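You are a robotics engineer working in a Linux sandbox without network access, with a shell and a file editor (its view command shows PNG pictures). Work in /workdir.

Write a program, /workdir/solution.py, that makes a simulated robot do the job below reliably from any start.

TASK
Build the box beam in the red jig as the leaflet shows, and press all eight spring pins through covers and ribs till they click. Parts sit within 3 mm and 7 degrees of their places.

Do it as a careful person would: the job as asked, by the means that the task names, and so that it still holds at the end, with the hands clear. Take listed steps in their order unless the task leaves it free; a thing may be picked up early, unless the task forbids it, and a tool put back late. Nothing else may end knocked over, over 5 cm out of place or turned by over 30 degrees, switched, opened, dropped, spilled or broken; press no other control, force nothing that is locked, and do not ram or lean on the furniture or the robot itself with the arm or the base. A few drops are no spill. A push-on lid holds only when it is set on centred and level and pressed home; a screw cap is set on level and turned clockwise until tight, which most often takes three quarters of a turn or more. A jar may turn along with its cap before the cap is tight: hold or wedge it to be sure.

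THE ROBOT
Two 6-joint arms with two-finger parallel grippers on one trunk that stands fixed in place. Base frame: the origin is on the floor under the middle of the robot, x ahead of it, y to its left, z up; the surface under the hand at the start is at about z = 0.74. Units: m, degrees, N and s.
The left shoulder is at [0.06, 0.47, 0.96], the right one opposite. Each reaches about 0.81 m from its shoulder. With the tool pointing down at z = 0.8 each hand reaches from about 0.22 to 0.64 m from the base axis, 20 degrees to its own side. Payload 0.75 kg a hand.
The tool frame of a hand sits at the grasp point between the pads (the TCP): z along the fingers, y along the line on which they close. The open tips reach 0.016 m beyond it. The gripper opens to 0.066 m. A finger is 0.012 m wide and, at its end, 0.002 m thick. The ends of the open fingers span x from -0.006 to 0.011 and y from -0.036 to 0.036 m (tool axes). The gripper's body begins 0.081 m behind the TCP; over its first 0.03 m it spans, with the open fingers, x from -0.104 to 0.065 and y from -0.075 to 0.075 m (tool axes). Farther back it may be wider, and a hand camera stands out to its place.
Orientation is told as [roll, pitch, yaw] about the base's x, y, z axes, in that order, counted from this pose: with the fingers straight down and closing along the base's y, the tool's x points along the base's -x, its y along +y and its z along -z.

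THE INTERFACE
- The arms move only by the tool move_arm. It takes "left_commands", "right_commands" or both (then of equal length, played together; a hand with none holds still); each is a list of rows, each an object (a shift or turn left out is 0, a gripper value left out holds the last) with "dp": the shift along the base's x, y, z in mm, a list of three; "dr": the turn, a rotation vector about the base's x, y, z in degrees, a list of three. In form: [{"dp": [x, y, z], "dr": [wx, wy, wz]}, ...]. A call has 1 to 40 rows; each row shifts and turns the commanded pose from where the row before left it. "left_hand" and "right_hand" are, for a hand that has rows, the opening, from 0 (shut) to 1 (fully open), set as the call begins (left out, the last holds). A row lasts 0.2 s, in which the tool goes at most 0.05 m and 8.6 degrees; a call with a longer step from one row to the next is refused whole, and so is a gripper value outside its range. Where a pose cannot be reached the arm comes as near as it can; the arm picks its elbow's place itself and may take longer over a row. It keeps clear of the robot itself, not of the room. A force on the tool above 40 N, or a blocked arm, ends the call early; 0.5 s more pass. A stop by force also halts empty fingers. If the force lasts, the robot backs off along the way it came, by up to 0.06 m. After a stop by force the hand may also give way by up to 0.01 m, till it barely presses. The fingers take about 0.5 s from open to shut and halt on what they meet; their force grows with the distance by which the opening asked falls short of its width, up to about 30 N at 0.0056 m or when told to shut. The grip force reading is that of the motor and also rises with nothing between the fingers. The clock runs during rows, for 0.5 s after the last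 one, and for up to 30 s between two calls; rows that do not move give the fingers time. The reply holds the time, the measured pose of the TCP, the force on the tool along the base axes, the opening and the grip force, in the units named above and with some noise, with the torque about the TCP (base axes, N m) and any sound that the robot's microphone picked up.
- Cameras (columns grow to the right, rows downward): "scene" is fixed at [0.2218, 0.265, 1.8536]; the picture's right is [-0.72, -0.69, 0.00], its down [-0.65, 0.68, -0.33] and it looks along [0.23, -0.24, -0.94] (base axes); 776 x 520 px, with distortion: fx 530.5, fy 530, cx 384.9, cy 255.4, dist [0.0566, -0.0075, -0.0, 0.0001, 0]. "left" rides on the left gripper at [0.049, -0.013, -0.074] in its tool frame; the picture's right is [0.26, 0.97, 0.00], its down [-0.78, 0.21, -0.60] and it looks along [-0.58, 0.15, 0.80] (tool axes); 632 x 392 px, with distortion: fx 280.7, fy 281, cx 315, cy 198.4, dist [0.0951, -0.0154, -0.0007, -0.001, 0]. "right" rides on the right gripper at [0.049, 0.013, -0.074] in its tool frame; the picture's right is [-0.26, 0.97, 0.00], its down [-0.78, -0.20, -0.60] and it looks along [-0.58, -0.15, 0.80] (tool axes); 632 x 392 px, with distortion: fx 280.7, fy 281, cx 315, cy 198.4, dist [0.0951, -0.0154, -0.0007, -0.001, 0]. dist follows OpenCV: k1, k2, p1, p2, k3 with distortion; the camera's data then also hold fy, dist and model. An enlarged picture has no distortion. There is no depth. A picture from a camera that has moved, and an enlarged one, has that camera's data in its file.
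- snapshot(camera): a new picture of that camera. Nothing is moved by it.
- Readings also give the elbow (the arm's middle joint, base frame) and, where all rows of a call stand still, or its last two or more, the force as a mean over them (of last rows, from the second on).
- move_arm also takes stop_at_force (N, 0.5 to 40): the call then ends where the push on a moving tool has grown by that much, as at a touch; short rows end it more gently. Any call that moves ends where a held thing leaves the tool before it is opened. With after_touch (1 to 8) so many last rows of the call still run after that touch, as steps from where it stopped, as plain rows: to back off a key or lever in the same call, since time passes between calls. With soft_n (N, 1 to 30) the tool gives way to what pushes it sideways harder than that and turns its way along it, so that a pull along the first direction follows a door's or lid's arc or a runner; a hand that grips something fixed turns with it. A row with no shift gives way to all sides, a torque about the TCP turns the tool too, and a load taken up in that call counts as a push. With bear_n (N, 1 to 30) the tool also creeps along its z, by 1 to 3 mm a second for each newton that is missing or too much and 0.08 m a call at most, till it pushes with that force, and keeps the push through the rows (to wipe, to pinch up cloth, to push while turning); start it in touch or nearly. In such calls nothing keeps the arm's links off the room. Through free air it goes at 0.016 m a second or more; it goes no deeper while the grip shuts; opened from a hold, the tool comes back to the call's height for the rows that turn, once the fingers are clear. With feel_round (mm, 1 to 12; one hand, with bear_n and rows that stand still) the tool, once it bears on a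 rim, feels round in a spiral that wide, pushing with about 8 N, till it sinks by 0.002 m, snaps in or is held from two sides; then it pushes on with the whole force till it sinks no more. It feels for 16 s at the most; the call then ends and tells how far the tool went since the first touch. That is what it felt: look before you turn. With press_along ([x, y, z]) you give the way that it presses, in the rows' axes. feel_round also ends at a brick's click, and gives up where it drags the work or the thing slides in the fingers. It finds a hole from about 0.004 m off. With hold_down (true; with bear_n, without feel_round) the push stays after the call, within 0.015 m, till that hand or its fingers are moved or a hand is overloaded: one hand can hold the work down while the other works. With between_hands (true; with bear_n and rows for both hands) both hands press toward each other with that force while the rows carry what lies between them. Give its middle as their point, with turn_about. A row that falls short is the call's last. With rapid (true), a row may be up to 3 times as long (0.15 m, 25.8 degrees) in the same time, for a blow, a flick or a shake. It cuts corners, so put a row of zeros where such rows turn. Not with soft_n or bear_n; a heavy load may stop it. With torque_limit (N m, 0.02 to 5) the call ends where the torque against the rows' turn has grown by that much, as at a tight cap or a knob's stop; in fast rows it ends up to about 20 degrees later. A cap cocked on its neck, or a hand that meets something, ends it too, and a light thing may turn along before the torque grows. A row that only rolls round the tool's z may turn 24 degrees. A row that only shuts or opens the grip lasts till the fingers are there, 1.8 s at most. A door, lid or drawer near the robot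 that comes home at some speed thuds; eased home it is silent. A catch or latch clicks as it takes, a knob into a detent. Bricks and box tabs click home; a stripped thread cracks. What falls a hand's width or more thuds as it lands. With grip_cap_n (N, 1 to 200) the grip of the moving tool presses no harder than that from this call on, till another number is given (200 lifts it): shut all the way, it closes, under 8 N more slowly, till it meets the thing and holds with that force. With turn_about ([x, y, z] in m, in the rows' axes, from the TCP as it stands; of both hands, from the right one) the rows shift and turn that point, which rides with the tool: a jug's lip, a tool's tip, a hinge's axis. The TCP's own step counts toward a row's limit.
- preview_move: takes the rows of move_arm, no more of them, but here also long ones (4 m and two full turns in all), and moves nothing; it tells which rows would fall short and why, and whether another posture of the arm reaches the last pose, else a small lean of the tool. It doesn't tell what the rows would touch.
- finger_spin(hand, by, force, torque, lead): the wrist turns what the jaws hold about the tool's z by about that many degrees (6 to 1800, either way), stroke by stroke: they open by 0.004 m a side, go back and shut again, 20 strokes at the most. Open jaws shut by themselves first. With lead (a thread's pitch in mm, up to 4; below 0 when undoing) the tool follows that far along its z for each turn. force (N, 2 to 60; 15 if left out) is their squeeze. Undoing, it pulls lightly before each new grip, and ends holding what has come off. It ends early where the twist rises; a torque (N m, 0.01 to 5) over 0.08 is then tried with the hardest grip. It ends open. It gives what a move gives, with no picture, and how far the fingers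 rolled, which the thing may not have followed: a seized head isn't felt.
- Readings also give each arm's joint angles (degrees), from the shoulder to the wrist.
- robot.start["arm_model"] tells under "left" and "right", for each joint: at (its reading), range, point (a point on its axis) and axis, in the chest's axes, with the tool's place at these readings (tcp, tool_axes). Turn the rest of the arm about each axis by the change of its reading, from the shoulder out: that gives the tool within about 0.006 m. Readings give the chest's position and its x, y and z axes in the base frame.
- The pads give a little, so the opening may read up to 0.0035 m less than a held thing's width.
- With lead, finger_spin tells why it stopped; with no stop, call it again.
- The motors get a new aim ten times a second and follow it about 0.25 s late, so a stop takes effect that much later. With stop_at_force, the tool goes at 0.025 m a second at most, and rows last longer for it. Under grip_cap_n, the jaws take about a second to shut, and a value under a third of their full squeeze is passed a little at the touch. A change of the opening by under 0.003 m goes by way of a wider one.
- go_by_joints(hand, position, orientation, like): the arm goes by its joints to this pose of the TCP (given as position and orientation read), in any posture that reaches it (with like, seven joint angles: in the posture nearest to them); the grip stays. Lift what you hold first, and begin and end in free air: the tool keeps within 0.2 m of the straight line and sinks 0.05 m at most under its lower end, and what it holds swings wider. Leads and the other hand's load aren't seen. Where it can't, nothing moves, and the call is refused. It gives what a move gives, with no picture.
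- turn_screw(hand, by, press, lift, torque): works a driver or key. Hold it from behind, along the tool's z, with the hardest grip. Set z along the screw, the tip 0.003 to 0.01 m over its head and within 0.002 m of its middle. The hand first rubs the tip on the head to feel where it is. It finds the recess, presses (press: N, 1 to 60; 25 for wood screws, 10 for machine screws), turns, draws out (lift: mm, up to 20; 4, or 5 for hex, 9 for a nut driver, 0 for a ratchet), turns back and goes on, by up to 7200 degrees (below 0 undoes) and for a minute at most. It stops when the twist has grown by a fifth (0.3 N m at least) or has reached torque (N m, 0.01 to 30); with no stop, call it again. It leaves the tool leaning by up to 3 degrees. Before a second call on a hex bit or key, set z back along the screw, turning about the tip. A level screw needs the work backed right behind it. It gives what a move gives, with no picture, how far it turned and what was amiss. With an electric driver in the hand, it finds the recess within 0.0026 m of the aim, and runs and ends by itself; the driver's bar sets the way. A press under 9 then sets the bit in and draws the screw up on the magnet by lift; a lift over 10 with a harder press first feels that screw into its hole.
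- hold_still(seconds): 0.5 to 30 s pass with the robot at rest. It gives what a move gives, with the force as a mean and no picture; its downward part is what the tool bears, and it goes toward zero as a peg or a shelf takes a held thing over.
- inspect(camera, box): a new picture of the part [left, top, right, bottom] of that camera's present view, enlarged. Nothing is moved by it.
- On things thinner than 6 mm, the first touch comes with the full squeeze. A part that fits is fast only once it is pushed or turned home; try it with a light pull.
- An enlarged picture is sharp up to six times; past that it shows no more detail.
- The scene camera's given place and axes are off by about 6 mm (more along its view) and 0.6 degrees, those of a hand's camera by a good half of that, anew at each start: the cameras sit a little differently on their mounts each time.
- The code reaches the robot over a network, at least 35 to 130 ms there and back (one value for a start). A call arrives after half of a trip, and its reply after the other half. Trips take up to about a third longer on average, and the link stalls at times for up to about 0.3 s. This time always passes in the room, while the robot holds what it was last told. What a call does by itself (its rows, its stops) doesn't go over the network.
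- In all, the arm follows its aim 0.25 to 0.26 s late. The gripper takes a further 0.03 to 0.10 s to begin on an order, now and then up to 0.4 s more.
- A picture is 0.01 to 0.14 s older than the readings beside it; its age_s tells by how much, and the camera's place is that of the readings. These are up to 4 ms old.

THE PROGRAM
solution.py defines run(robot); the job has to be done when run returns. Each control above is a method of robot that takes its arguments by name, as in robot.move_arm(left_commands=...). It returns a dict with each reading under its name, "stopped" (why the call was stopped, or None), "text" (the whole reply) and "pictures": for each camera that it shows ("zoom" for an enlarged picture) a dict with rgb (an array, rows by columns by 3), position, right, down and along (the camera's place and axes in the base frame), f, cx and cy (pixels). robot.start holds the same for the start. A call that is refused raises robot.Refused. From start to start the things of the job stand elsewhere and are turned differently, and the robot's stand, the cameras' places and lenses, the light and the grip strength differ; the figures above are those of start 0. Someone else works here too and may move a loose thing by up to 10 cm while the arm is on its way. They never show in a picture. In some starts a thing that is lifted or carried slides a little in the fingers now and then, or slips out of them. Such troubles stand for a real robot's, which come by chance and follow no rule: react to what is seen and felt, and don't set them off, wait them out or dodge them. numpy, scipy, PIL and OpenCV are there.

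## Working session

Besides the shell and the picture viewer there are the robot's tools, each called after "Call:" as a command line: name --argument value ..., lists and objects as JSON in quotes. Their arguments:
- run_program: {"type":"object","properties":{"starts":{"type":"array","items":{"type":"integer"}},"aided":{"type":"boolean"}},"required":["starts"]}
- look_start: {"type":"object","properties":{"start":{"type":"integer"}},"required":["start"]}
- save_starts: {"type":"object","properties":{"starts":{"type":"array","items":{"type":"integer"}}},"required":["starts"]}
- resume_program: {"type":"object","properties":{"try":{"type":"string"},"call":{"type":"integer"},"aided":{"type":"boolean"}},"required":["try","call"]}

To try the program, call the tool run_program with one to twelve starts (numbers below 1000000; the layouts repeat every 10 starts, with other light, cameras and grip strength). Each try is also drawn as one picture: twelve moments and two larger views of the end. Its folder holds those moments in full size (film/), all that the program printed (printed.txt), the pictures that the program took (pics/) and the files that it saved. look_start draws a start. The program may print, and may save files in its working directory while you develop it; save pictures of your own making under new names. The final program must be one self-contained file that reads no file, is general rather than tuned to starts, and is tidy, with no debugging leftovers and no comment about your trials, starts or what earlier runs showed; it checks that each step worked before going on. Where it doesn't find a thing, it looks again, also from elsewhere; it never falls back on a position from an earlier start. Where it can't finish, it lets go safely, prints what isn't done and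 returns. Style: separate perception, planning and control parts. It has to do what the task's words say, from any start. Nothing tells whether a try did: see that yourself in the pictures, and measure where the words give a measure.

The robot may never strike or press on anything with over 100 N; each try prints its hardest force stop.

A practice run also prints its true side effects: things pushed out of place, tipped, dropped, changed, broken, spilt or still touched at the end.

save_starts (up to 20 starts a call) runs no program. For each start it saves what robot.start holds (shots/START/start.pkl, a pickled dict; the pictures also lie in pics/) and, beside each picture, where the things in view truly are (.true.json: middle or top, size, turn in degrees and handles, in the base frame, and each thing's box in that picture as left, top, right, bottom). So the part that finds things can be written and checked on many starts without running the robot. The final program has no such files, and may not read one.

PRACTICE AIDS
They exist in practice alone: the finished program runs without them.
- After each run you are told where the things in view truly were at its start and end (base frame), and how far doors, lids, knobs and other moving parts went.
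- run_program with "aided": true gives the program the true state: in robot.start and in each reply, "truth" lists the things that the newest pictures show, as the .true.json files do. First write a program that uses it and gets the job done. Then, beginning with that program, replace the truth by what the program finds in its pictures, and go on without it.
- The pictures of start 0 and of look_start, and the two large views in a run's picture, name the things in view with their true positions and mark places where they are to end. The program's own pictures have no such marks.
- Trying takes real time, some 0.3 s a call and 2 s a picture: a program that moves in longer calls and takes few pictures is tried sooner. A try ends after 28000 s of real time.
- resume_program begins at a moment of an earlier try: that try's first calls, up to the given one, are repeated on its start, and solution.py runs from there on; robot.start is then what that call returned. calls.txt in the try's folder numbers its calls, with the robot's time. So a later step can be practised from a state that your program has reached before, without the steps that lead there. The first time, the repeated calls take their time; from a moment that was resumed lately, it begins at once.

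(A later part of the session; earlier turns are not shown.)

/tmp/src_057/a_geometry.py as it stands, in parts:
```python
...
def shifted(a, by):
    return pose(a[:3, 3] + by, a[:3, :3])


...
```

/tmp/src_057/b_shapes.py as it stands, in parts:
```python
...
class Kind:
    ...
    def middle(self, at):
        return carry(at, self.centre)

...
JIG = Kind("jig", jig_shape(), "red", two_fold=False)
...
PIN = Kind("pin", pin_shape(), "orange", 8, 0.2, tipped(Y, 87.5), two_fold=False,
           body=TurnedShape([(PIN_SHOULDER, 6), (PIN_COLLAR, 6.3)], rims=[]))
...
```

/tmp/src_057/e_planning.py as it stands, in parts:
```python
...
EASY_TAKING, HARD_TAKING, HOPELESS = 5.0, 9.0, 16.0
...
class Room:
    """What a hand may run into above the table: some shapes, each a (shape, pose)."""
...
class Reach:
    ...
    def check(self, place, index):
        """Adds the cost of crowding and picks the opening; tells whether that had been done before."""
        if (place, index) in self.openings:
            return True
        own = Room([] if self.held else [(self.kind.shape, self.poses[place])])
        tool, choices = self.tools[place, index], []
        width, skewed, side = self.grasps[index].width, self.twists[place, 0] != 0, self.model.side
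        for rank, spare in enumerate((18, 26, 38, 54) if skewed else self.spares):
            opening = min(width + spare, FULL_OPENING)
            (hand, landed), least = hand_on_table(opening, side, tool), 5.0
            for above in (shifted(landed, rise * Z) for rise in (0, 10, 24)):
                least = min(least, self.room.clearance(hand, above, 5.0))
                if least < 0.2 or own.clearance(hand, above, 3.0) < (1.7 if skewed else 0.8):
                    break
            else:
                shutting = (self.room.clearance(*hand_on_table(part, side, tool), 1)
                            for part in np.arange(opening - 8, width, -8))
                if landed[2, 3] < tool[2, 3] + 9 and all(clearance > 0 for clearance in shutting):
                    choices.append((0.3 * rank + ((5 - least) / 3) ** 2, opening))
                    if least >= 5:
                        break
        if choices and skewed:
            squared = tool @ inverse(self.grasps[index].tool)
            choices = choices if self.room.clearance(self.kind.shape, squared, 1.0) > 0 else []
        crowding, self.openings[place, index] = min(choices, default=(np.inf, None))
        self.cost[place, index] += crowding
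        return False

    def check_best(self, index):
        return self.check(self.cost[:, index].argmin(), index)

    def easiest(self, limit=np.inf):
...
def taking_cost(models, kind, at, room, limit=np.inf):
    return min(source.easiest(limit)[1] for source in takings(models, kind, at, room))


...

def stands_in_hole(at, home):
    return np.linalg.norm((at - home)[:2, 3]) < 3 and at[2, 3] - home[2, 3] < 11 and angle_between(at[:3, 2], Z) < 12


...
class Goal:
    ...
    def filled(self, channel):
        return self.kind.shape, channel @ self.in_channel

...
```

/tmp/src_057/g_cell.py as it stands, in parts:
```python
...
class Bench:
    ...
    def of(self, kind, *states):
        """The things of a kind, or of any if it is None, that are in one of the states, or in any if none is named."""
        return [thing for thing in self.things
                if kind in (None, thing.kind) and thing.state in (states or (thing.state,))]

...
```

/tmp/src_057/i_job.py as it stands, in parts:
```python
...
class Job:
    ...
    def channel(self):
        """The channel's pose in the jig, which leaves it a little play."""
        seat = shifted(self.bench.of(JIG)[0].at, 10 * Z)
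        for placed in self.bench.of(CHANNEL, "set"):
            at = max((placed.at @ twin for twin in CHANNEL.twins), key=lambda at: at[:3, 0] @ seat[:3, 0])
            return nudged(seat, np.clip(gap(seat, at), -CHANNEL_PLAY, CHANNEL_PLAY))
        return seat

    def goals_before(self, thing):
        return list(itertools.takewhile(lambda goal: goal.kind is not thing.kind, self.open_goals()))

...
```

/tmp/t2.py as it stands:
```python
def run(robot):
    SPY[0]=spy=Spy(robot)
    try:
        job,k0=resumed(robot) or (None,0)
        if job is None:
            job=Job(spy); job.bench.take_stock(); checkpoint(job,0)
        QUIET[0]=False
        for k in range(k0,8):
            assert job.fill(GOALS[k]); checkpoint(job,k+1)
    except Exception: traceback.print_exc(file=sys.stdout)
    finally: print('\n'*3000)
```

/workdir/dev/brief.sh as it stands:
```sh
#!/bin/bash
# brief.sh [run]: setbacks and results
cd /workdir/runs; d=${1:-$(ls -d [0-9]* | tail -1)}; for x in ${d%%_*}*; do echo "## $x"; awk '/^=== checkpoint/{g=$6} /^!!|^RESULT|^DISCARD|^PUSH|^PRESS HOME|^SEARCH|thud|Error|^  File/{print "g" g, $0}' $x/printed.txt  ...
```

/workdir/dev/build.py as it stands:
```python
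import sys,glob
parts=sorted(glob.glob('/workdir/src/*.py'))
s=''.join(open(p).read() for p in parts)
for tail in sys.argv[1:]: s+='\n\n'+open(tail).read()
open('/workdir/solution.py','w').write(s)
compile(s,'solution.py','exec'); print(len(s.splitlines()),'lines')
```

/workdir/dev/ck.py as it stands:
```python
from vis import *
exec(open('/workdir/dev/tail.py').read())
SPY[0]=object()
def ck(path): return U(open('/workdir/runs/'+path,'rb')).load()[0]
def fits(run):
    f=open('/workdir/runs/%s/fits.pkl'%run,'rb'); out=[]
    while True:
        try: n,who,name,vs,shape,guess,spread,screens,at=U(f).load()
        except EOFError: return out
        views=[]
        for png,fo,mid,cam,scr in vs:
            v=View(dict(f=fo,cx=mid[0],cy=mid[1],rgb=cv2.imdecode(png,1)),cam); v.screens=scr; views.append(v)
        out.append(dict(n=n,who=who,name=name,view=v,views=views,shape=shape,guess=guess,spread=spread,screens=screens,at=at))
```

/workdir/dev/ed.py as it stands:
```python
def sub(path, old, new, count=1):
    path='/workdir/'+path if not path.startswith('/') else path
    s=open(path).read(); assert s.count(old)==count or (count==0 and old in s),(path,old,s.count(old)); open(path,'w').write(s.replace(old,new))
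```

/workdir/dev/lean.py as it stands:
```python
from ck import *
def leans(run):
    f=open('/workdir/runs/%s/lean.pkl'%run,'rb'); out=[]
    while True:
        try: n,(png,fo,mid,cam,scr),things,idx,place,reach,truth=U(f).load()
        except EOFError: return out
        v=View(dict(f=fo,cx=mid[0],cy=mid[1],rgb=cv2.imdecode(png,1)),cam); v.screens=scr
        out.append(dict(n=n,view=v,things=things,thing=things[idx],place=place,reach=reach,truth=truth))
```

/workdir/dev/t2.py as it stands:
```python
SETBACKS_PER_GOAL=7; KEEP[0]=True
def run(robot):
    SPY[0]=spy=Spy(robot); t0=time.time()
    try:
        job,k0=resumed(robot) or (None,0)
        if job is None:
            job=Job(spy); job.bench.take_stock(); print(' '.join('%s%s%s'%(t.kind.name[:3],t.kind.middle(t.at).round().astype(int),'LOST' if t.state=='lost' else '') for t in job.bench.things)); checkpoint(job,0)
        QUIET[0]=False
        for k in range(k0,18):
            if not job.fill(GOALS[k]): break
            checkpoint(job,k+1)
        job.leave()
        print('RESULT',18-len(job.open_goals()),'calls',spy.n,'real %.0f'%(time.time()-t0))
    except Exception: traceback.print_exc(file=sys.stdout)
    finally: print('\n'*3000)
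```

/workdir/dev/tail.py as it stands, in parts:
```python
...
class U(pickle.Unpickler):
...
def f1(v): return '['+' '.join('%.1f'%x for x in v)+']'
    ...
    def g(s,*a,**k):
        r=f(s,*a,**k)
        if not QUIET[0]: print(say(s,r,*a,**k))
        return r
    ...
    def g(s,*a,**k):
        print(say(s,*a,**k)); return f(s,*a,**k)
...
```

```bash
cd /workdir && cat > dev/t_behind.py <<'E'
from lean import *
import time
for s in (150,151,152,153,154,145,146,147,148,149):
    run='057_start%d'%s
    cks=sorted(glob.glob('/workdir/runs/'+run+'/ck_*'),key=lambda p:int(p.split('_')[-1][:-4]))
    print('==',run)
    for which in (1,):
        job=ck(run+'/'+cks[which].split('/')[-1]); b=job.bench; channel=job.channel()
        jig=b.of(JIG)[0].at
        for th in b.of(PIN,'loose'):
            built=[(o.kind.shape,o.at) for o in b.of(None,'fixed','set')]
            later=Room(built+[g.filled(channel) for g in job.goals_before(th)])
            mid=PIN.middle(th.at)
            if mid[0]<jig[0,3]+55: continue
            t=time.time()
            print('   pin',f1(mid),' '.join('%d: %.1f'%(r,taking_cost(job.models,PIN,shifted(th.at,-np.clip(mid[1],-r,r)*Y),later,HARD_TAKING)) for r in (0,40,60,80,100)),'%.1fs'%(time.time()-t))
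E
cd dev && timeout 500 python3 -u t_behind.py
```

```text
== 057_start150
   pin [641.6 -247.3 746.5] 0: 1.5 40: 7.1 60: 7.3 80: 8.1 100: inf 2.2s
== 057_start151
== 057_start152
   pin [690.1 -265.1 746.5] 0: 1.7 40: 1.9 60: 2.1 80: 2.2 100: 2.4 0.1s
   pin [581.3 -218.3 746.5] 0: 1.5 40: 0.8 60: 2.9 80: 3.5 100: 5.2 1.7s
   pin [589.2 -353.6 746.5] 0: 5.0 40: 8.0 60: inf 80: inf 100: inf 6.4s
== 057_start153
   pin [626.8 -189.5 746.5] 0: 1.5 40: 1.5 60: 1.6 80: 1.9 100: 5.6 0.3s
   pin [661.9 -324.1 746.5] 0: 0.6 40: 0.6 60: 0.6 80: 0.7 100: 0.9 0.1s
   pin [751.2 -323.6 746.5] 0: 3.2 40: 3.8 60: 7.7 80: inf 100: inf 0.1s
== 057_start154
   pin [663.3 -410.9 746.5] 0: 0.1 40: 0.0 60: 0.0 80: 0.0 100: 0.0 0.1s
   pin [622.5 -255.1 746.5] 0: 0.2 40: 0.5 60: 0.8 80: 1.2 100: 2.1 0.2s
   pin [627.7 -317.3 746.5] 0: 0.0 40: 0.1 60: 0.3 80: 0.4 100: 0.4 0.1s
== 057_start145
   pin [630.5 -62.8 746.5] 0: 6.0 40: inf 60: inf 80: inf 100: inf 0.2s
   pin [674.5 -131.9 746.5] 0: 3.4 40: 7.2 60: 8.8 80: inf 100: inf 0.1s
== 057_start146
   pin [607.9 -324.5 746.5] 0: 0.0 40: 0.0 60: 3.7 80: inf 100: inf 2.4s
   pin [676.5 -290.8 746.5] 0: 1.5 40: 1.7 60: 1.9 80: 1.9 100: 5.0 0.1s
== 057_start147
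   pin [785.7 -427.8 746.4] 0: 8.7 40: inf 60: inf 80: inf 100: inf 0.1s
   pin [633.2 -213.7 747.3] 0: 1.5 40: 6.1 60: inf 80: inf 100: 6.5 5.9s
   pin [712.5 -305.1 746.5] 0: 1.8 40: 2.0 60: 2.1 80: 6.9 100: 4.8 0.1s
== 057_start148
   pin [645.2 -297.9 746.5] 0: 5.4 40: 6.6 60: 7.2 80: 8.6 100: 1.6 2.8s
   pin [654.8 -125.3 746.5] 0: 2.9 40: inf 60: inf 80: inf 100: inf 0.8s
== 057_start149
   pin [673.7 -444.8 746.5] 0: 0.3 40: 0.9 60: 1.4 80: 1.5 100: 1.5 0.1s
   pin [693.6 -194.4 746.5] 0: 0.5 40: 1.8 60: 3.7 80: 7.3 100: inf 0.3s
   pin [647.0 -229.5 746.5] 0: 2.9 40: 1.6 60: 2.1 80: 3.7 100: 6.2 0.3s
```

```bash
cd /workdir && python3 - <<'E'
import sys; sys.path.insert(0,'dev')
from ed import sub
sub('src/e_planning.py','''def stands_in_hole(at, home):''','''def walled_off(at, channel):
    """Whether a place is behind the beam and midway between the arms: a pin that rolls there is soon out of reach."""
    return at[0, 3] > channel[0, 3] + 55 and abs(at[1, 3]) < 160


def stands_in_hole(at, home):''')
sub('src/i_job.py','''            return False
        cost = taking_cost(self.models, thing.kind, thing.at, later, HARD_TAKING)
''','''            return False
        if thing.kind is PIN and walled_off(thing.at, channel):
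            return True
        cost = taking_cost(self.models, thing.kind, thing.at, later, HARD_TAKING)
''')
E
awk 'length>120' src/*.py
for s in 155 149; do echo == $s; done; dev/part.sh 057_start155 525 556 170 | grep -v 'glide\|seen_pl'; echo; dev/part.sh 057_start149 480 512 170 | grep -v 'glide\|seen_pl';
```

```text
== 155
== 149
 [525] step h20 [0.7 0.5 20.6] rot 0.6
 [526] step h16 [0.3 -0.1 16.5] rot 0.8
 [527] hold #0 0.58/0.55 0.61/0.56 d [0.0 0 0 -0.1 0 0]
 [528] step h13 [0.2 -0.9 14.1] rot 0.5
 [529] step h9 [0.3 -1.0 10.1] rot 0.6
 [530] press 4 at [518.2 91.0 831.1] F [-3.0 4.0 5.5] w 13.1
 [531] press 8 at [518.2 90.6 828.1] F [0.8 -1.6 7.1] w 13.1
 [532] press 11 at [517.9 90.3 826.1] F [-1.4 0.8 13.1] w 13.1
 [533] press 14 at [516.7 89.6 821.4] F [2.5 -3.7 12.3] w 13.2
 [534] press 0 at [516.4 89.4 820.9] F [1.7 -0.9 -1.7] w 13.1
 [535] hold #1 0.12/0.10 0.45/0.44 0.45/0.43 d [-0.7 0.1 3.9 0.1 2.6 0.2]
 [536] grip 16 -> 16.0 force 0.3
 [541] look_at [528. 92. 803.] from [-54. 169. 147.]
 [541] set #1 0.33/0.23 0.49/0.46 0.54/0.46 d [0.1 -0.7 3.3 1.5 0.4 -0.3]
 [543] look_at [528. 92. 803.] from [44. 71. 214.]
 [543] set #1 0.34/0.21 0.51/0.45 0.54/0.46 d [0.1 -0.5 3.5 1.9 0.1 -0.3]
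!! [543] the pin isn't home
the pin isn't home
SURVEY pin[275 52 746] pin[291 -84 747] pin[411 -194 746] pin[675 -132 747] pin[447 -120 746] pin[489 -141 746]
PRESS HOME [0.1 -0.5 3.5 1.5 1.5 -84.3]

 [480] hold #0 0.63/0.55 0.69/0.62 d [0.0 0 -0.1 -0.1 -0.2 0]
 [482] step h20 [0.4 0.5 19.7] rot 0.2
 [483] step h16 [0.1 -0.5 15.6] rot 0.2
 [484] hold #0 0.64/0.56 0.68/0.59 d [0.0 -0.1 -0.1 -0.1 -0.1 0]
 [485] step h13 [-0.5 -0.7 11.5] rot 0.3
 [486] step h9 [-1.2 -0.4 8.0] rot 0.4
 [487] press 4 at [562.7 46.0 837.0] F [2.3 -1.7 6.3] w 12.6
 [488] press 8 at [562.9 46.2 836.8] F [8.4 -7.2 10.2] w 12.6
 [490] step h20 [-1.5 0.1 17.6] rot 0.5
 [491] step h16 [0.3 1.1 15.5] rot 0.6
 [493] step h20 [-1.7 0.7 18.6] rot 0.9
 [494] step h16 [-0.3 0.1 17.0] rot 0.8
 [495] hold #0 0.51/0.40 0.52/0.45 0.52/0.46 d [0.1 -0.1 0 0 0 0]
 [496] step h13 [0.2 0.2 13.7] rot 1.0
 [497] step h9 [-0.8 0.3 6.5] rot 1.0
 [498] press 4 at [565.5 46.8 835.8] F [1.5 -1.8 6.0] w 12.6
 [499] press 8 at [566.1 47.7 833.1] F [9.2 -8.5 10.1] w 12.6
 [500] press 11 at [567.9 47.5 832.1] F [9.3 -9.1 14.5] w 12.6
 [501] press 14 at [569.6 48.1 830.7] F [9.0 -9.0 17.3] w 12.6
 [502] press 17 at [572.5 49.4 827.9] F [6.9 -4.2 20.2] w 12.6
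 [503] press 0 at [573.0 49.8 828.2] F [-3.0 3.7 -1.7] w 12.6
 [504] hold #2 0.24/0.21 0.37/0.31 0.45/0.35 d [-12.0 3.5 -0.7 6.6 22.0 0.5]
!! [504] the pin doesn't go in
the pin doesn't go in
 [506] hold #1 0.42/0.32 0.45/0.41 0.51/0.47 d [-9.0 1.7 6.6 2.3 11.6 0.9]
BUILD IN pin [34. -16.5 30.3] by left t68H bend 63
 [508] hold #0 0.46/0.44 0.49/0.48 0.49/0.48 d [-0.2 0 0.2 0 0.3 0]
```

```bash
cd /workdir && for d in runs/057_start*; do echo -n "$(basename $d):$(grep -c 'heard:.*snap' $d/printed.txt) "; done; echo; cp -r src /tmp/src_058 && python3 dev/build.py dev/tail.py dev/t2.py
```

```text
057_start143:8 057_start145:7 057_start146:8 057_start147:8 057_start148:8 057_start149:8 057_start150:8 057_start151:8 057_start152:8 057_start153:8 057_start154:8 057_start155:8 
3208 lines
```

Call:
run_program --starts '[156,157,158,159,160,161,162,163,164,165,168,175]'

```text
start 156: the program ran to its end; ended at 2147 s after 1042 calls; force stops 0; side effects: none; picture: runs/058_start156/film.png
truly, at the start (base frame, m): notched channel middle [0.421, 0.097, 0.763], turned -91.0 degrees; flanged rib middle [0.328, 0.014, 0.759], turned -114.0 degrees; flanged rib middle [0.715, 0.336, 0.759], turned 87.0 degrees; flanged rib middle [0.454, 0.294, 0.759], turned 56.0 degrees; flanged rib middle [0.35, 0.309, 0.759], turned -123.0 degrees; baffle plate middle [0.595, 0.43, 0.779], turned -90.0 degrees; baffle plate middle [0.595, 0.39, 0.779], turned -90.0 degrees; baffle plate middle [0.595, 0.35, 0.779], turned -90.0 degrees; hat cover middle [0.362, -0.21, 0.748], turned 16.0 degrees; hat cover middle [0.484, -0.269, 0.748], turned -75.0 degrees; spring pin middle [0.628, 0.052, 0.746], turned 158.0 degrees; spring pin middle [0.685, -0.289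, 0.746], turned 38.0 degrees; spring pin middle [0.291, -0.113, 0.746], turned -73.0 degrees; spring pin middle [0.461, -0.149, 0.746], turned 20.0 degrees; spring pin middle [0.49, 0.089, 0.746], turned -167.0 degrees; spring pin middle [0.493, -0.092, 0.746], turned 72.0 degrees
truly, at the end (base frame, m): notched channel middle [0.555, 0.11, 0.773], turned -90.0 degrees; flanged rib middle [0.556, 0.076, 0.771], turned -90.0 degrees; flanged rib middle [0.561, 0.019, 0.761], turned 5.0 degrees; baffle plate middle [0.556, -0.018, 0.785], turned 90.0 degrees; baffle plate middle [0.556, 0.109, 0.785], turned -90.0 degrees; baffle plate middle [0.555, 0.237, 0.785], turned -90.0 degrees; hat cover middle [0.555, 0.173, 0.798], turned 90.0 degrees; hat cover middle [0.507, 0.039, 0.775], turned -91.0 degrees; spring pin middle [0.571, 0.203, 0.803], turned 136.0 degrees; spring pin middle [0.685, -0.289, 0.746], turned 38.0 degrees; spring pin middle [0.291, -0.113, 0.746], turned -73.0 degrees; spring pin middle [0.572, 0.143, 0.803], turned 69.0 degrees; spring pin middle [0.488, 0.089, 0.746], turned -167.0 degrees; spring pin middle [0.539, 0.143, 0.803], turned 87.0 degrees; spring pin middle [0.538, 0.203, 0.803], turned 99.0 degrees; spring pin middle [0.559, 0.013, 0.768], turned 94.0 degrees

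start 157: the program ran to its end; ended at 1708 s after 773 calls; force stops 0; side effects: none; picture: runs/058_start157/film.png
truly, at the start (base frame, m): notched channel middle [0.375, -0.029, 0.763], turned -98.0 degrees; flanged rib middle [0.527, 0.137, 0.759], turned 7.0 degrees; flanged rib middle [0.565, 0.305, 0.759], turned -76.0 degrees; flanged rib middle [0.511, 0.253, 0.759], turned -78.0 degrees; flanged rib middle [0.431, 0.302, 0.759], turned -103.0 degrees; baffle plate middle [0.595, 0.23, 0.779], turned -90.0 degrees; baffle plate middle [0.595, 0.19, 0.779], turned -90.0 degrees; baffle plate middle [0.595, 0.15, 0.779], turned -90.0 degrees; hat cover middle [0.382, -0.383, 0.748], turned -84.0 degrees; hat cover middle [0.457, -0.34, 0.748], turned -86.0 degrees; spring pin middle [0.366, -0.258, 0.746], turned 22.0 degrees; spring pin middle [0.479, -0.065, 0.749], turned -92.0 degrees; spring pin middle [0.319, -0.203, 0.746], turned 7.0 degrees; spring pin middle [0.529, -0.278, 0.746], turned -114.0 degrees; spring pin middle [0.627, -0.214, 0.748], turned -85.0 degrees; spring pin middle [0.78, -0.43, 0.746], turned 29.0 degrees
truly, at the end (base frame, m): notched channel middle [0.555, -0.09, 0.773], turned -90.0 degrees; flanged rib middle [0.555, -0.185, 0.771], turned 90.0 degrees; flanged rib middle [0.555, -0.123, 0.771], turned -90.0 degrees; baffle plate middle [0.555, -0.217, 0.785], turned 90.0 degrees; baffle plate middle [0.555, -0.09, 0.785], turned 90.0 degrees; baffle plate middle [0.555, 0.038, 0.785], turned -90.0 degrees; hat cover middle [0.555, -0.025, 0.798], turned -90.0 degrees; hat cover middle [0.555, -0.154, 0.798], turned 90.0 degrees; spring pin middle [0.571, 0.004, 0.803], turned 87.0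 degrees; spring pin middle [0.572, -0.055, 0.803], turned 74.0 degrees; spring pin middle [0.538, 0.005, 0.803], turned 87.0 degrees; spring pin middle [0.571, -0.184, 0.803], turned -69.0 degrees; spring pin middle [0.538, -0.184, 0.803], turned 81.0 degrees; spring pin middle [0.538, -0.124, 0.803], turned 32.0 degrees; spring pin middle [0.539, -0.056, 0.803], turned 94.0 degrees; spring pin middle [0.571, -0.124, 0.803], turned 75.0 degrees

start 158: the program ran to its end; ended at 1698 s after 767 calls; force stops 0; side effects: none; picture: runs/058_start158/film.png
truly, at the start (base frame, m): notched channel middle [0.386, 0.0, 0.763], turned -112.0 degrees; flanged rib middle [0.437, 0.316, 0.759], turned 82.0 degrees; flanged rib middle [0.655, 0.202, 0.759], turned -165.0 degrees; flanged rib middle [0.595, 0.433, 0.759], turned -33.0 degrees; flanged rib middle [0.424, 0.249, 0.759], turned 12.0 degrees; baffle plate middle [0.595, 0.33, 0.779], turned -90.0 degrees; baffle plate middle [0.595, 0.29, 0.779], turned -90.0 degrees; baffle plate middle [0.595, 0.25, 0.779], turned -90.0 degrees; hat cover middle [0.34, -0.399, 0.748], turned -93.0 degrees; hat cover middle [0.443, -0.237, 0.748], turned 2.0 degrees; spring pin middle [0.642, -0.052, 0.746], turned -118.0 degrees; spring pin middle [0.516, -0.159, 0.755], turned -3.0 degrees; spring pin middle [0.656, -0.125, 0.746], turned 134.0 degrees; spring pin middle [0.334, -0.28, 0.746], turned -144.0 degrees; spring pin middle [0.496, 0.074, 0.755], turned -82.0 degrees; spring pin middle [0.593, -0.422, 0.746], turned 92.0 degrees
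truly, at the end (base frame, m): notched channel middle [0.555, 0.01, 0.773], turned -90.0 degrees; flanged rib middle [0.556, 0.105, 0.771], turned -90.0 degrees; flanged rib middle [0.555, 0.042, 0.771], turned 90.0 degrees; baffle plate middle [0.556, -0.119, 0.785], turned 90.0 degrees; baffle plate middle [0.555, 0.009, 0.785], turned -90.0 degrees; baffle plate middle [0.556, 0.137, 0.785], turned -90.0 degrees; hat cover middle [0.555, -0.055, 0.798], turned 90.0 degrees; hat cover middle [0.555, 0.073, 0.798], turned 90.0 degrees; spring pin middle [0.572, 0.104, 0.803], turned 116.0 degrees; spring pin middle [0.572, -0.025, 0.803], turned 124.0 degrees; spring pin middle [0.572, 0.043, 0.803], turned 92.0 degrees; spring pin middle [0.539, 0.043, 0.803], turned 106.0 degrees; spring pin middle [0.539, -0.085, 0.803], turned 103.0 degrees; spring pin middle [0.572, -0.085, 0.803], turned 78.0 degrees; spring pin middle [0.539, 0.104, 0.803], turned 125.0 degrees; spring pin middle [0.539, -0.025, 0.803], turned 55.0 degrees

start 159: the program ran to its end; ended at 1882 s after 783 calls; force stops 0; side effects: none; picture: runs/058_start159/film.png
truly, at the start (base frame, m): notched channel middle [0.43, 0.003, 0.763], turned -91.0 degrees; flanged rib middle [0.335, 0.25, 0.759], turned 172.0 degrees; flanged rib middle [0.551, 0.401, 0.759], turned 100.0 degrees; flanged rib middle [0.708, 0.134, 0.759], turned -164.0 degrees; flanged rib middle [0.438, 0.419, 0.759], turned 165.0 degrees; baffle plate middle [0.595, 0.33, 0.779], turned -90.0 degrees; baffle plate middle [0.595, 0.29, 0.779], turned -90.0 degrees; baffle plate middle [0.595, 0.25, 0.779], turned -90.0 degrees; hat cover middle [0.328, -0.219, 0.748], turned -91.0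 degrees; hat cover middle [0.438, -0.237, 0.748], turned 113.0 degrees; spring pin middle [0.65, -0.228, 0.746], turned 49.0 degrees; spring pin middle [0.679, -0.443, 0.746], turned -152.0 degrees; spring pin middle [0.356, -0.377, 0.746], turned -179.0 degrees; spring pin middle [0.648, -0.061, 0.746], turned 153.0 degrees; spring pin middle [0.432, -0.395, 0.746], turned -77.0 degrees; spring pin middle [0.346, 0.046, 0.746], turned -84.0 degrees
truly, at the end (base frame, m): notched channel middle [0.555, 0.01, 0.773], turned -90.0 degrees; flanged rib middle [0.556, -0.022, 0.771], turned -90.0 degrees; flanged rib middle [0.555, -0.084, 0.771], turned 90.0 degrees; baffle plate middle [0.556, -0.118, 0.785], turned 90.0 degrees; baffle plate middle [0.555, 0.01, 0.785], turned -90.0 degrees; baffle plate middle [0.556, 0.138, 0.785], turned -90.0 degrees; hat cover middle [0.556, 0.074, 0.798], turned -90.0 degrees; hat cover middle [0.556, -0.053, 0.798], turned -90.0 degrees; spring pin middle [0.539, -0.084, 0.803], turned 109.0 degrees; spring pin middle [0.572, -0.023, 0.803], turned -129.0 degrees; spring pin middle [0.539, 0.105, 0.803], turned 121.0 degrees; spring pin middle [0.572, 0.105, 0.803], turned 122.0 degrees; spring pin middle [0.572, -0.083, 0.803], turned 76.0 degrees; spring pin middle [0.572, 0.045, 0.803], turned 84.0 degrees; spring pin middle [0.539, 0.045, 0.803], turned 69.0 degrees; spring pin middle [0.54, -0.023, 0.803], turned 57.0 degrees

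start 160: the program ran to its end; ended at 4191 s after 1488 calls; force stops 0; side effects: beam pin on the floor; picture: runs/058_start160/film.png
truly, at the start (base frame, m): notched channel middle [0.418, 0.064, 0.763], turned -90.0 degrees; flanged rib middle [0.489, 0.151, 0.759], turned -4.0 degrees; flanged rib middle [0.442, 0.263, 0.759], turned -121.0 degrees; flanged rib middle [0.501, 0.557, 0.759], turned -164.0 degrees; flanged rib middle [0.336, 0.299, 0.759], turned 74.0 degrees; baffle plate middle [0.595, 0.43, 0.779], turned -90.0 degrees; baffle plate middle [0.595, 0.39, 0.779], turned -90.0 degrees; baffle plate middle [0.595, 0.35, 0.779], turned -90.0 degrees; hat cover middle [0.352, -0.183, 0.748], turned -13.0 degrees; hat cover middle [0.468, -0.162, 0.748], turned -97.0 degrees; spring pin middle [0.413, -0.269, 0.746], turned -16.0 degrees; spring pin middle [0.327, 0.208, 0.746], turned 57.0 degrees; spring pin middle [0.601, -0.31, 0.746], turned 121.0 degrees; spring pin middle [0.369, -0.1, 0.746], turned -81.0 degrees; spring pin middle [0.478, -0.28, 0.746], turned -67.0 degrees; spring pin middle [0.474, 0.043, 0.746], turned 170.0 degrees
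truly, at the end (base frame, m): notched channel middle [0.555, 0.11, 0.773], turned -90.0 degrees; flanged rib middle [0.556, 0.077, 0.771], turned -90.0 degrees; flanged rib middle [0.555, 0.143, 0.771], turned 90.0 degrees; flanged rib middle [0.555, 0.205, 0.771], turned -90.0 degrees; baffle plate middle [0.556, -0.018, 0.785], turned 90.0 degrees; baffle plate middle [0.555, 0.11, 0.785], turned -90.0 degrees; baffle plate middle [0.556, 0.238, 0.785], turned -90.0 degrees; hat cover middle [0.556, 0.173, 0.798], turned 90.0 degrees; hat cover middle [0.556, 0.046, 0.798], turned 90.0 degrees; spring pin middle [0.538, 0.204, 0.803], turned 119.0 degrees; spring pin middle [0.572, 0.204, 0.803], turned 87.0 degrees; spring pin middle [0.572, 0.076, 0.802], turned 70.0 degrees; spring pin middle [0.539, 0.143, 0.803], turned 108.0 degrees; spring pin middle [0.572, 0.144, 0.803], turned 105.0 degrees; spring pin middle [0.572, 0.016, 0.803], turned -43.0 degrees; spring pin middle [0.539, 0.015, 0.803], turned 94.0 degrees

start 161: the program ran to its end; ended at 1661 s after 743 calls; force stops 0; side effects: none; picture: runs/058_start161/film.png
truly, at the start (base frame, m): notched channel middle [0.409, 0.086, 0.763], turned 93.0 degrees; flanged rib middle [0.609, 0.102, 0.759], turned -9.0 degrees; flanged rib middle [0.663, 0.263, 0.759], turned -86.0 degrees; flanged rib middle [0.638, 0.185, 0.759], turned -18.0 degrees; flanged rib middle [0.389, 0.315, 0.759], turned -66.0 degrees; baffle plate middle [0.545, 0.33, 0.779], turned -90.0 degrees; baffle plate middle [0.545, 0.29, 0.779], turned -90.0 degrees; baffle plate middle [0.545, 0.25, 0.779], turned -90.0 degrees; hat cover middle [0.674, -0.314, 0.748], turned 42.0 degrees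; hat cover middle [0.626, -0.079, 0.748], turned 102.0 degrees; spring pin middle [0.398, -0.255, 0.746], turned -31.0 degrees; spring pin middle [0.325, -0.301, 0.746], turned 120.0 degrees; spring pin middle [0.523, -0.183, 0.746], turned -101.0 degrees; spring pin middle [0.277, -0.172, 0.746], turned 118.0 degrees; spring pin middle [0.321, -0.018, 0.746], turned 91.0 degrees; spring pin middle [0.436, -0.108, 0.746], turned 10.0 degrees
truly, at the end (base frame, m): notched channel middle [0.505, 0.01, 0.773], turned 90.0 degrees; flanged rib middle [0.505, 0.105, 0.771], turned -90.0 degrees; baffle plate middle [0.506, -0.118, 0.785], turned 90.0 degrees; baffle plate middle [0.505, 0.01, 0.785], turned -90.0 degrees; baffle plate middle [0.505, 0.138, 0.785], turned -90.0 degrees; hat cover middle [0.505, 0.075, 0.798], turned -90.0 degrees; hat cover middle [0.506, -0.053, 0.798], turned -90.0 degrees; spring pin middle [0.522, -0.024, 0.803], turned 83.0 degrees; spring pin middle [0.522, 0.044, 0.803], turned 69.0 degrees; spring pin middle [0.522, 0.104, 0.803], turned 140.0 degrees; spring pin middle [0.489, 0.044, 0.803], turned 69.0 degrees; spring pin middle [0.489, -0.084, 0.803], turned 74.0 degrees; spring pin middle [0.489, -0.024, 0.803], turned 167.0 degrees; spring pin middle [0.489, 0.104, 0.802], turned 106.0 degrees; spring pin middle [0.522, -0.084, 0.803], turned 57.0 degrees; orange rivet box middle [0.41, -0.865, 0.754], turned -4.0 degrees

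start 162: the program ran to its end; ended at 1733 s after 808 calls; force stops 0; side effects: none; picture: runs/058_start162/film.png
truly, at the start (base frame, m): notched channel middle [0.361, 0.056, 0.763], turned -92.0 degrees; flanged rib middle [0.353, 0.348, 0.759], turned 74.0 degrees; flanged rib middle [0.272, 0.064, 0.759], turned -168.0 degrees; flanged rib middle [0.282, 0.24, 0.759], turned -38.0 degrees; flanged rib middle [0.409, 0.283, 0.759], turned 154.0 degrees; baffle plate middle [0.545, 0.28, 0.779], turned -90.0 degrees; baffle plate middle [0.545, 0.24, 0.779], turned -90.0 degrees; baffle plate middle [0.545, 0.2, 0.779], turned -90.0 degrees; hat cover middle [0.331, -0.393, 0.748], turned 42.0 degrees; hat cover middle [0.443, -0.352, 0.748], turned -96.0 degrees; spring pin middle [0.581, -0.224, 0.746], turned -110.0 degrees; spring pin middle [0.688, -0.272, 0.746], turned -158.0 degrees; spring pin middle [0.583, -0.359, 0.746], turned 164.0 degrees; spring pin middle [0.39, -0.145, 0.746], turned -93.0 degrees; spring pin middle [0.603, -0.076, 0.746], turned -159.0 degrees; spring pin middle [0.354, -0.239, 0.746], turned -173.0 degrees
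truly, at the end (base frame, m): notched channel middle [0.505, -0.04, 0.773], turned -90.0 degrees; flanged rib middle [0.505, 0.056, 0.771], turned -90.0 degrees; flanged rib middle [0.505, -0.073, 0.771], turned -90.0 degrees; flanged rib middle [0.505, -0.135, 0.771], turned 90.0 degrees; flanged rib middle [0.506, -0.006, 0.771], turned 90.0 degrees; baffle plate middle [0.506, -0.168, 0.785], turned 90.0 degrees; baffle plate middle [0.505, -0.04, 0.785], turned -90.0 degrees; baffle plate middle [0.505, 0.088, 0.785], turned -90.0 degrees; hat cover middle [0.505, -0.104, 0.798], turned -90.0 degrees; hat cover middle [0.506, 0.025, 0.798], turned 90.0 degrees; spring pin middle [0.488, -0.134, 0.803], turned 110.0 degrees; spring pin middle [0.521, -0.074, 0.803], turned 76.0 degrees; spring pin middle [0.489, -0.074, 0.803], turned 75.0 degrees; spring pin middle [0.521, -0.134, 0.803], turned 111.0 degrees; spring pin middle [0.522, -0.005, 0.803], turned 106.0 degrees; spring pin middle [0.522, 0.055, 0.803], turned 115.0 degrees

start 163: the program ran to its end; ended at 1786 s after 812 calls; force stops 0; side effects: none; picture: runs/058_start163/film.png
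truly, at the start (base frame, m): notched channel middle [0.371, 0.101, 0.763], turned -85.0 degrees; flanged rib middle [0.397, 0.305, 0.759], turned 89.0 degrees; flanged rib middle [0.673, 0.198, 0.759], turned 102.0 degrees; flanged rib middle [0.646, 0.109, 0.759], turned -174.0 degrees; flanged rib middle [0.646, 0.323, 0.759], turned 137.0 degrees; baffle plate middle [0.545, 0.33, 0.779], turned -90.0 degrees; baffle plate middle [0.545, 0.29, 0.779], turned -90.0 degrees; baffle plate middle [0.545, 0.25, 0.779], turned -90.0 degrees; hat cover middle [0.272, -0.063, 0.748], turned 104.0 degrees; hat cover middle [0.42, -0.283, 0.748], turned -84.0 degrees; spring pin middle [0.749, -0.328, 0.746], turned 135.0 degrees; spring pin middle [0.292, -0.328, 0.746], turned -161.0 degrees; spring pin middle [0.325, -0.166, 0.746], turned 103.0 degrees; spring pin middle [0.332, -0.26, 0.746], turned -110.0 degrees; spring pin middle [0.41, -0.165, 0.746], turned -19.0 degrees; spring pin middle [0.626, -0.193, 0.746], turned -118.0 degrees
truly, at the end (base frame, m): notched channel middle [0.505, 0.01, 0.773], turned 90.0 degrees; flanged rib middle [0.506, 0.105, 0.771], turned -90.0 degrees; flanged rib middle [0.506, 0.043, 0.771], turned 90.0 degrees; baffle plate middle [0.505, -0.119, 0.785], turned 90.0 degrees; baffle plate middle [0.506, 0.01, 0.785], turned -90.0 degrees; baffle plate middle [0.505, 0.138, 0.785], turned -90.0 degrees; hat cover middle [0.506, -0.054, 0.798], turned 90.0 degrees; hat cover middle [0.506, 0.074, 0.798], turned 90.0 degrees; spring pin middle [0.488, -0.024, 0.803], turned 128.0 degrees; spring pin middle [0.489, 0.044, 0.803], turned 88.0 degrees; spring pin middle [0.522, 0.104, 0.803], turned 105.0 degrees; spring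 pin middle [0.522, 0.044, 0.803], turned 107.0 degrees; spring pin middle [0.489, 0.104, 0.803], turned 86.0 degrees; spring pin middle [0.489, -0.084, 0.803], turned 143.0 degrees; spring pin middle [0.522, -0.084, 0.803], turned 75.0 degrees; spring pin middle [0.522, -0.024, 0.803], turned 68.0 degrees

start 164: the program ran to its end; ended at 1813 s after 808 calls; force stops 0; side effects: none; picture: runs/058_start164/film.png
truly, at the start (base frame, m): notched channel middle [0.363, -0.03, 0.763], turned -90.0 degrees; flanged rib middle [0.487, 0.373, 0.759], turned -161.0 degrees; flanged rib middle [0.58, 0.161, 0.759], turned -80.0 degrees; flanged rib middle [0.346, 0.185, 0.759], turned -153.0 degrees; flanged rib middle [0.415, 0.194, 0.759], turned -79.0 degrees; baffle plate middle [0.545, 0.28, 0.779], turned -90.0 degrees; baffle plate middle [0.545, 0.24, 0.779], turned -90.0 degrees; baffle plate middle [0.545, 0.2, 0.779], turned -90.0 degrees; hat cover middle [0.283, -0.149, 0.748], turned 80.0 degrees; hat cover middle [0.426, -0.259, 0.748], turned 163.0 degrees; spring pin middle [0.661, -0.401, 0.746], turned -98.0 degrees; spring pin middle [0.423, -0.065, 0.746], turned 170.0 degrees; spring pin middle [0.507, -0.406, 0.746], turned -90.0 degrees; spring pin middle [0.274, -0.403, 0.746], turned -152.0 degrees; spring pin middle [0.438, -0.118, 0.75], turned -63.0 degrees; spring pin middle [0.435, -0.177, 0.746], turned -3.0 degrees
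truly, at the end (base frame, m): notched channel middle [0.505, -0.04, 0.773], turned -90.0 degrees; flanged rib middle [0.505, -0.135, 0.771], turned 90.0 degrees; baffle plate middle [0.506, -0.168, 0.785], turned 90.0 degrees; baffle plate middle [0.505, -0.04, 0.785], turned 90.0 degrees; baffle plate middle [0.506, 0.088, 0.785], turned -90.0 degrees; hat cover middle [0.505, 0.024, 0.798], turned 90.0 degrees; hat cover middle [0.506, -0.103, 0.798], turned 90.0 degrees; spring pin middle [0.489, 0.054, 0.803], turned 96.0 degrees; spring pin middle [0.522, 0.054, 0.803], turned -14.0 degrees; spring pin middle [0.488, -0.074, 0.803], turned 62.0 degrees; spring pin middle [0.489, -0.006, 0.803], turned 106.0 degrees; spring pin middle [0.488, -0.134, 0.803], turned 26.0 degrees; spring pin middle [0.522, -0.006, 0.803], turned 178.0 degrees; spring pin middle [0.521, -0.134, 0.802], turned 42.0 degrees; spring pin middle [0.521, -0.074, 0.803], turned 94.0 degrees

start 165: the program ran to its end; ended at 1672 s after 753 calls; force stops 0; side effects: none; picture: runs/058_start165/film.png
truly, at the start (base frame, m): notched channel middle [0.378, -0.001, 0.763], turned 94.0 degrees; flanged rib middle [0.364, 0.207, 0.759], turned -17.0 degrees; flanged rib middle [0.375, 0.382, 0.759], turned 89.0 degrees; flanged rib middle [0.458, 0.429, 0.759], turned -146.0 degrees; flanged rib middle [0.666, 0.227, 0.759], turned -126.0 degrees; baffle plate middle [0.545, 0.38, 0.779], turned -90.0 degrees; baffle plate middle [0.545, 0.34, 0.779], turned -90.0 degrees; baffle plate middle [0.545, 0.3, 0.779], turned -90.0 degrees; hat cover middle [0.36, -0.292, 0.748], turned 118.0 degrees; hat cover middle [0.493, -0.366, 0.748], turned -8.0 degrees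; spring pin middle [0.627, -0.06, 0.746], turned -172.0 degrees; spring pin middle [0.625, 0.085, 0.746], turned -41.0 degrees; spring pin middle [0.27, 0.052, 0.746], turned 42.0 degrees; spring pin middle [0.407, -0.194, 0.746], turned 87.0 degrees; spring pin middle [0.673, -0.129, 0.746], turned 168.0 degrees; spring pin middle [0.442, -0.119, 0.746], turned -159.0 degrees
truly, at the end (base frame, m): notched channel middle [0.505, 0.06, 0.773], turned 90.0 degrees; flanged rib middle [0.505, 0.093, 0.771], turned 90.0 degrees; flanged rib middle [0.504, -0.035, 0.771], turned 90.0 degrees; flanged rib middle [0.504, 0.027, 0.771], turned -90.0 degrees; baffle plate middle [0.505, -0.068, 0.785], turned 90.0 degrees; baffle plate middle [0.505, 0.06, 0.785], turned -90.0 degrees; baffle plate middle [0.505, 0.188, 0.785], turned 90.0 degrees; hat cover middle [0.505, 0.124, 0.798], turned 90.0 degrees; hat cover middle [0.505, -0.004, 0.798], turned -90.0 degrees; spring pin middle [0.522, 0.094, 0.803], turned 20.0 degrees; spring pin middle [0.521, 0.154, 0.803], turned 86.0 degrees; spring pin middle [0.521, -0.034, 0.803], turned 88.0 degrees; spring pin middle [0.489, 0.094, 0.803], turned 134.0 degrees; spring pin middle [0.488, 0.154, 0.803], turned 121.0 degrees; spring pin middle [0.488, -0.034, 0.802], turned 60.0 degrees; spring pin middle [0.521, 0.026, 0.803], turned 123.0 degrees

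start 168: the program ran to its end; ended at 1850 s after 817 calls; force stops 0; side effects: none; picture: runs/058_start168/film.png
truly, at the start (base frame, m): notched channel middle [0.386, 0.0, 0.763], turned -112.0 degrees; flanged rib middle [0.437, 0.316, 0.759], turned 82.0 degrees; flanged rib middle [0.655, 0.202, 0.759], turned -165.0 degrees; flanged rib middle [0.595, 0.433, 0.759], turned -33.0 degrees; flanged rib middle [0.424, 0.249, 0.759], turned 12.0 degrees; baffle plate middle [0.595, 0.33, 0.779], turned -90.0 degrees; baffle plate middle [0.595, 0.29, 0.779], turned -90.0 degrees; baffle plate middle [0.595, 0.25, 0.779], turned -90.0 degrees; hat cover middle [0.34, -0.399, 0.748], turned -93.0 degrees; hat cover middle [0.443, -0.237, 0.748], turned 2.0 degrees; spring pin middle [0.642, -0.052, 0.746], turned -118.0 degrees; spring pin middle [0.516, -0.159, 0.755], turned -3.0 degrees; spring pin middle [0.656, -0.125, 0.746], turned 134.0 degrees; spring pin middle [0.334, -0.28, 0.746], turned -144.0 degrees; spring pin middle [0.496, 0.074, 0.755], turned -82.0 degrees; spring pin middle [0.593, -0.422, 0.746], turned 92.0 degrees
truly, at the end (base frame, m): notched channel middle [0.555, 0.01, 0.773], turned -90.0 degrees; flanged rib middle [0.555, -0.085, 0.771], turned 90.0 degrees; flanged rib middle [0.555, 0.043, 0.771], turned 90.0 degrees; baffle plate middle [0.555, -0.118, 0.785], turned 90.0 degrees; baffle plate middle [0.555, 0.01, 0.785], turned -90.0 degrees; baffle plate middle [0.555, 0.138, 0.785], turned -90.0 degrees; hat cover middle [0.555, -0.054, 0.798], turned 90.0 degrees; hat cover middle [0.555, 0.074, 0.798], turned -90.0 degrees; spring pin middle [0.571, 0.104, 0.803], turned 109.0 degrees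; spring pin middle [0.571, -0.024, 0.803], turned 102.0 degrees; spring pin middle [0.571, 0.044, 0.803], turned 56.0 degrees; spring pin middle [0.538, 0.044, 0.803], turned 136.0 degrees; spring pin middle [0.538, -0.084, 0.803], turned 126.0 degrees; spring pin middle [0.571, -0.084, 0.803], turned 74.0 degrees; spring pin middle [0.538, 0.104, 0.803], turned 116.0 degrees; spring pin middle [0.538, -0.024, 0.803], turned 105.0 degrees

start 175: the program ran to its end; ended at 1814 s after 830 calls; force stops 0; side effects: none; picture: runs/058_start175/film.png
truly, at the start (base frame, m): notched channel middle [0.378, -0.001, 0.763], turned 94.0 degrees; flanged rib middle [0.364, 0.207, 0.759], turned -17.0 degrees; flanged rib middle [0.375, 0.382, 0.759], turned 89.0 degrees; flanged rib middle [0.458, 0.429, 0.759], turned -146.0 degrees; flanged rib middle [0.666, 0.227, 0.759], turned -126.0 degrees; baffle plate middle [0.545, 0.38, 0.779], turned -90.0 degrees; baffle plate middle [0.545, 0.34, 0.779], turned -90.0 degrees; baffle plate middle [0.545, 0.3, 0.779], turned -90.0 degrees; hat cover middle [0.36, -0.292, 0.748], turned 118.0 degrees; hat cover middle [0.493, -0.366, 0.748], turned -8.0 degrees; spring pin middle [0.627, -0.06, 0.746], turned -172.0 degrees; spring pin middle [0.625, 0.085, 0.746], turned -41.0 degrees; spring pin middle [0.27, 0.052, 0.746], turned 42.0 degrees; spring pin middle [0.407, -0.194, 0.746], turned 87.0 degrees; spring pin middle [0.673, -0.129, 0.746], turned 168.0 degrees; spring pin middle [0.442, -0.119, 0.746], turned -159.0 degrees
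truly, at the end (base frame, m): notched channel middle [0.505, 0.06, 0.773], turned 90.0 degrees; flanged rib middle [0.505, 0.093, 0.771], turned 91.0 degrees; flanged rib middle [0.506, -0.035, 0.771], turned 90.0 degrees; baffle plate middle [0.505, 0.06, 0.785], turned -90.0 degrees; baffle plate middle [0.506, -0.068, 0.785], turned 90.0 degrees; baffle plate middle [0.505, 0.188, 0.785], turned 90.0 degrees; hat cover middle [0.506, 0.124, 0.798], turned -90.0 degrees; hat cover middle [0.506, -0.004, 0.798], turned -90.0 degrees; spring pin middle [0.522, -0.034, 0.803], turned 111.0 degrees; spring pin middle [0.522, 0.154, 0.803], turned 88.0 degrees; spring pin middle [0.489, 0.154, 0.803], turned 107.0 degrees; spring pin middle [0.489, 0.094, 0.803], turned 152.0 degrees; spring pin middle [0.522, 0.094, 0.803], turned 122.0 degrees; spring pin middle [0.489, 0.026, 0.803], turned 88.0 degrees; spring pin middle [0.522, 0.026, 0.803], turned 123.0 degrees; spring pin middle [0.489, -0.034, 0.803], turned 96.0 degrees
```

```bash
cd /workdir; dev/brief.sh 058 | cut -c1-170 | awk '!/SEARCH/ || !s[$0]++' | head -130
```

```text
## 058_start156
g0) PUSH pin [624. 51. 747.] by left t43H way [13. 37. 0.]
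g0) PUSH pin [624. 50. 746.] by left t43H way [13. 37. 0.]
g3) !! [168] the rib is not seen in the fingers
g3) !! [169] the left arm's move ended early: stopped in row 1 (left hand): the held thing left the tool
g7) !! [349] the baffle is not seen in the fingers
g7) !! [350] the left arm's move ended early: stopped in row 1 (left hand): the held thing left the tool
g8) !! [405] the cover is not where it was
g9) !! [507] the cover has slid in the fingers
g9) !! [553] the cover isn't home
g14) !! [801] the pin has slid in the fingers
g14) !! [892] the pin doesn't find its hole
g14) !! [903] the pin has slid in the fingers
g14) !! [946] the pin has slid in the fingers
g14) !! [965] the pin has slid in the fingers
g14) !! [988] the pin is not seen in the fingers
g14) !! [1012] the pin doesn't go in
g14) !! [1040] the pin is not seen in its place
g14) RESULT 14 calls 1042 real 2059
## 058_start157
g18) RESULT 18 calls 773 real 1495
## 058_start158
g8) !! [395] the cover doesn't get past the second baffle, 22 mm short
g18) RESULT 18 calls 767 real 1477
## 058_start159
g4) !! [197] the fingers shut to 1 mm on the rib
g4) !! [199] the rib is not seen in the fingers
g4) DISCARD rib
g13) !! [551] the pin is not where it was
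g17) PUSH pin [494. -45. 747.] by left t49L way [-17. 57. 0.]
g18) RESULT 18 calls 783 real 1726
## 058_start160
g0) PUSH pin [639. -222. 746.] by right t22H way [-2. -39. 0.]
g0) PUSH pin [639. -224. 746.] by right t22H way [-1. -39. 0.]
g0) PUSH pin [636. 48. 747.] by left t43H way [24. 54. 0.]
g0) PUSH pin [636. 48. 746.] by left t43H way [26. 53. 0.]
g0) !! [109] the left arm's move ended early: stopped in row 7 (left hand): the held thing left the tool
g0) !! [110] the left arm's move ended early: stopped in row 1 (left hand): the held thing left the tool
g0) DISCARD pin
g0) !! [138] the right arm's move ended early: stopped in row 5 (right hand): the held thing left the tool
g0) [139] move_arm: heard: thud, thud
g0) SEARCH ['pin']
g17) !! [881] no pin is to be seen
g17) SEARCH ['pin']
g17) !! [968] no pin is to be seen
g17) !! [1055] no pin is to be seen
g17) !! [1141] no pin is to be seen
g17) !! [1227] no pin is to be seen
g17) !! [1313] no pin is to be seen
g17) !! [1400] no pin is to be seen
g17) !! [1486] no pin is to be seen
g17) RESULT 17 calls 1488 real 2926
## 058_start161
g0) PUSH pin [526. -186. 746.] by right t0H way [38. 8. 0.]
g0) PUSH pin [520. -186. 746.] by right t0L way [38. 9. 0.]
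g3) !! [167] the fingers shut to 54 mm on the rib
g18) RESULT 18 calls 743 real 1515
## 058_start162
g7) !! [350] the baffle has slid in the fingers
g9) !! [428] the cover has slid in the fingers
g16) !! [679] the right arm's move ended early: stopped in row 7 (right hand): the held thing left the tool
g17) PUSH pin [586. -353. 746.] by right t0L way [17. -56. 0.]
g17) PUSH pin [586. -353. 746.] by right t0H way [7. -59. 0.]
g18) RESULT 18 calls 808 real 1586
## 058_start163
g8) !! [380] the cover has slid in the fingers
g18) RESULT 18 calls 812 real 1591
## 058_start164
g4) !! [201] the right arm's move ended early: stopped in row 10 (right hand): the held thing left the tool
g5) !! [295] the baffle has slid in the fingers
g5) !! [309] the baffle has slid in the fingers
g18) RESULT 18 calls 808 real 1586
## 058_start165
g18) RESULT 18 calls 753 real 1447
## 058_start168
g6) !! [321] the baffle is held up, 14 mm short
g18) RESULT 18 calls 817 real 1606
## 058_start175
g2) !! [181] the rib is held up, 14 mm short
g6) !! [329] the left arm's move ended early: stopped in row 10 (left hand): the held thing left the tool
g9) !! [496] the cover doesn't get past the far wall, 8 mm short
g10) !! [537] the left arm's move ended early: stopped in row 7 (left hand): the held thing left the tool
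g18) RESULT 18 calls 830 real 1580
```

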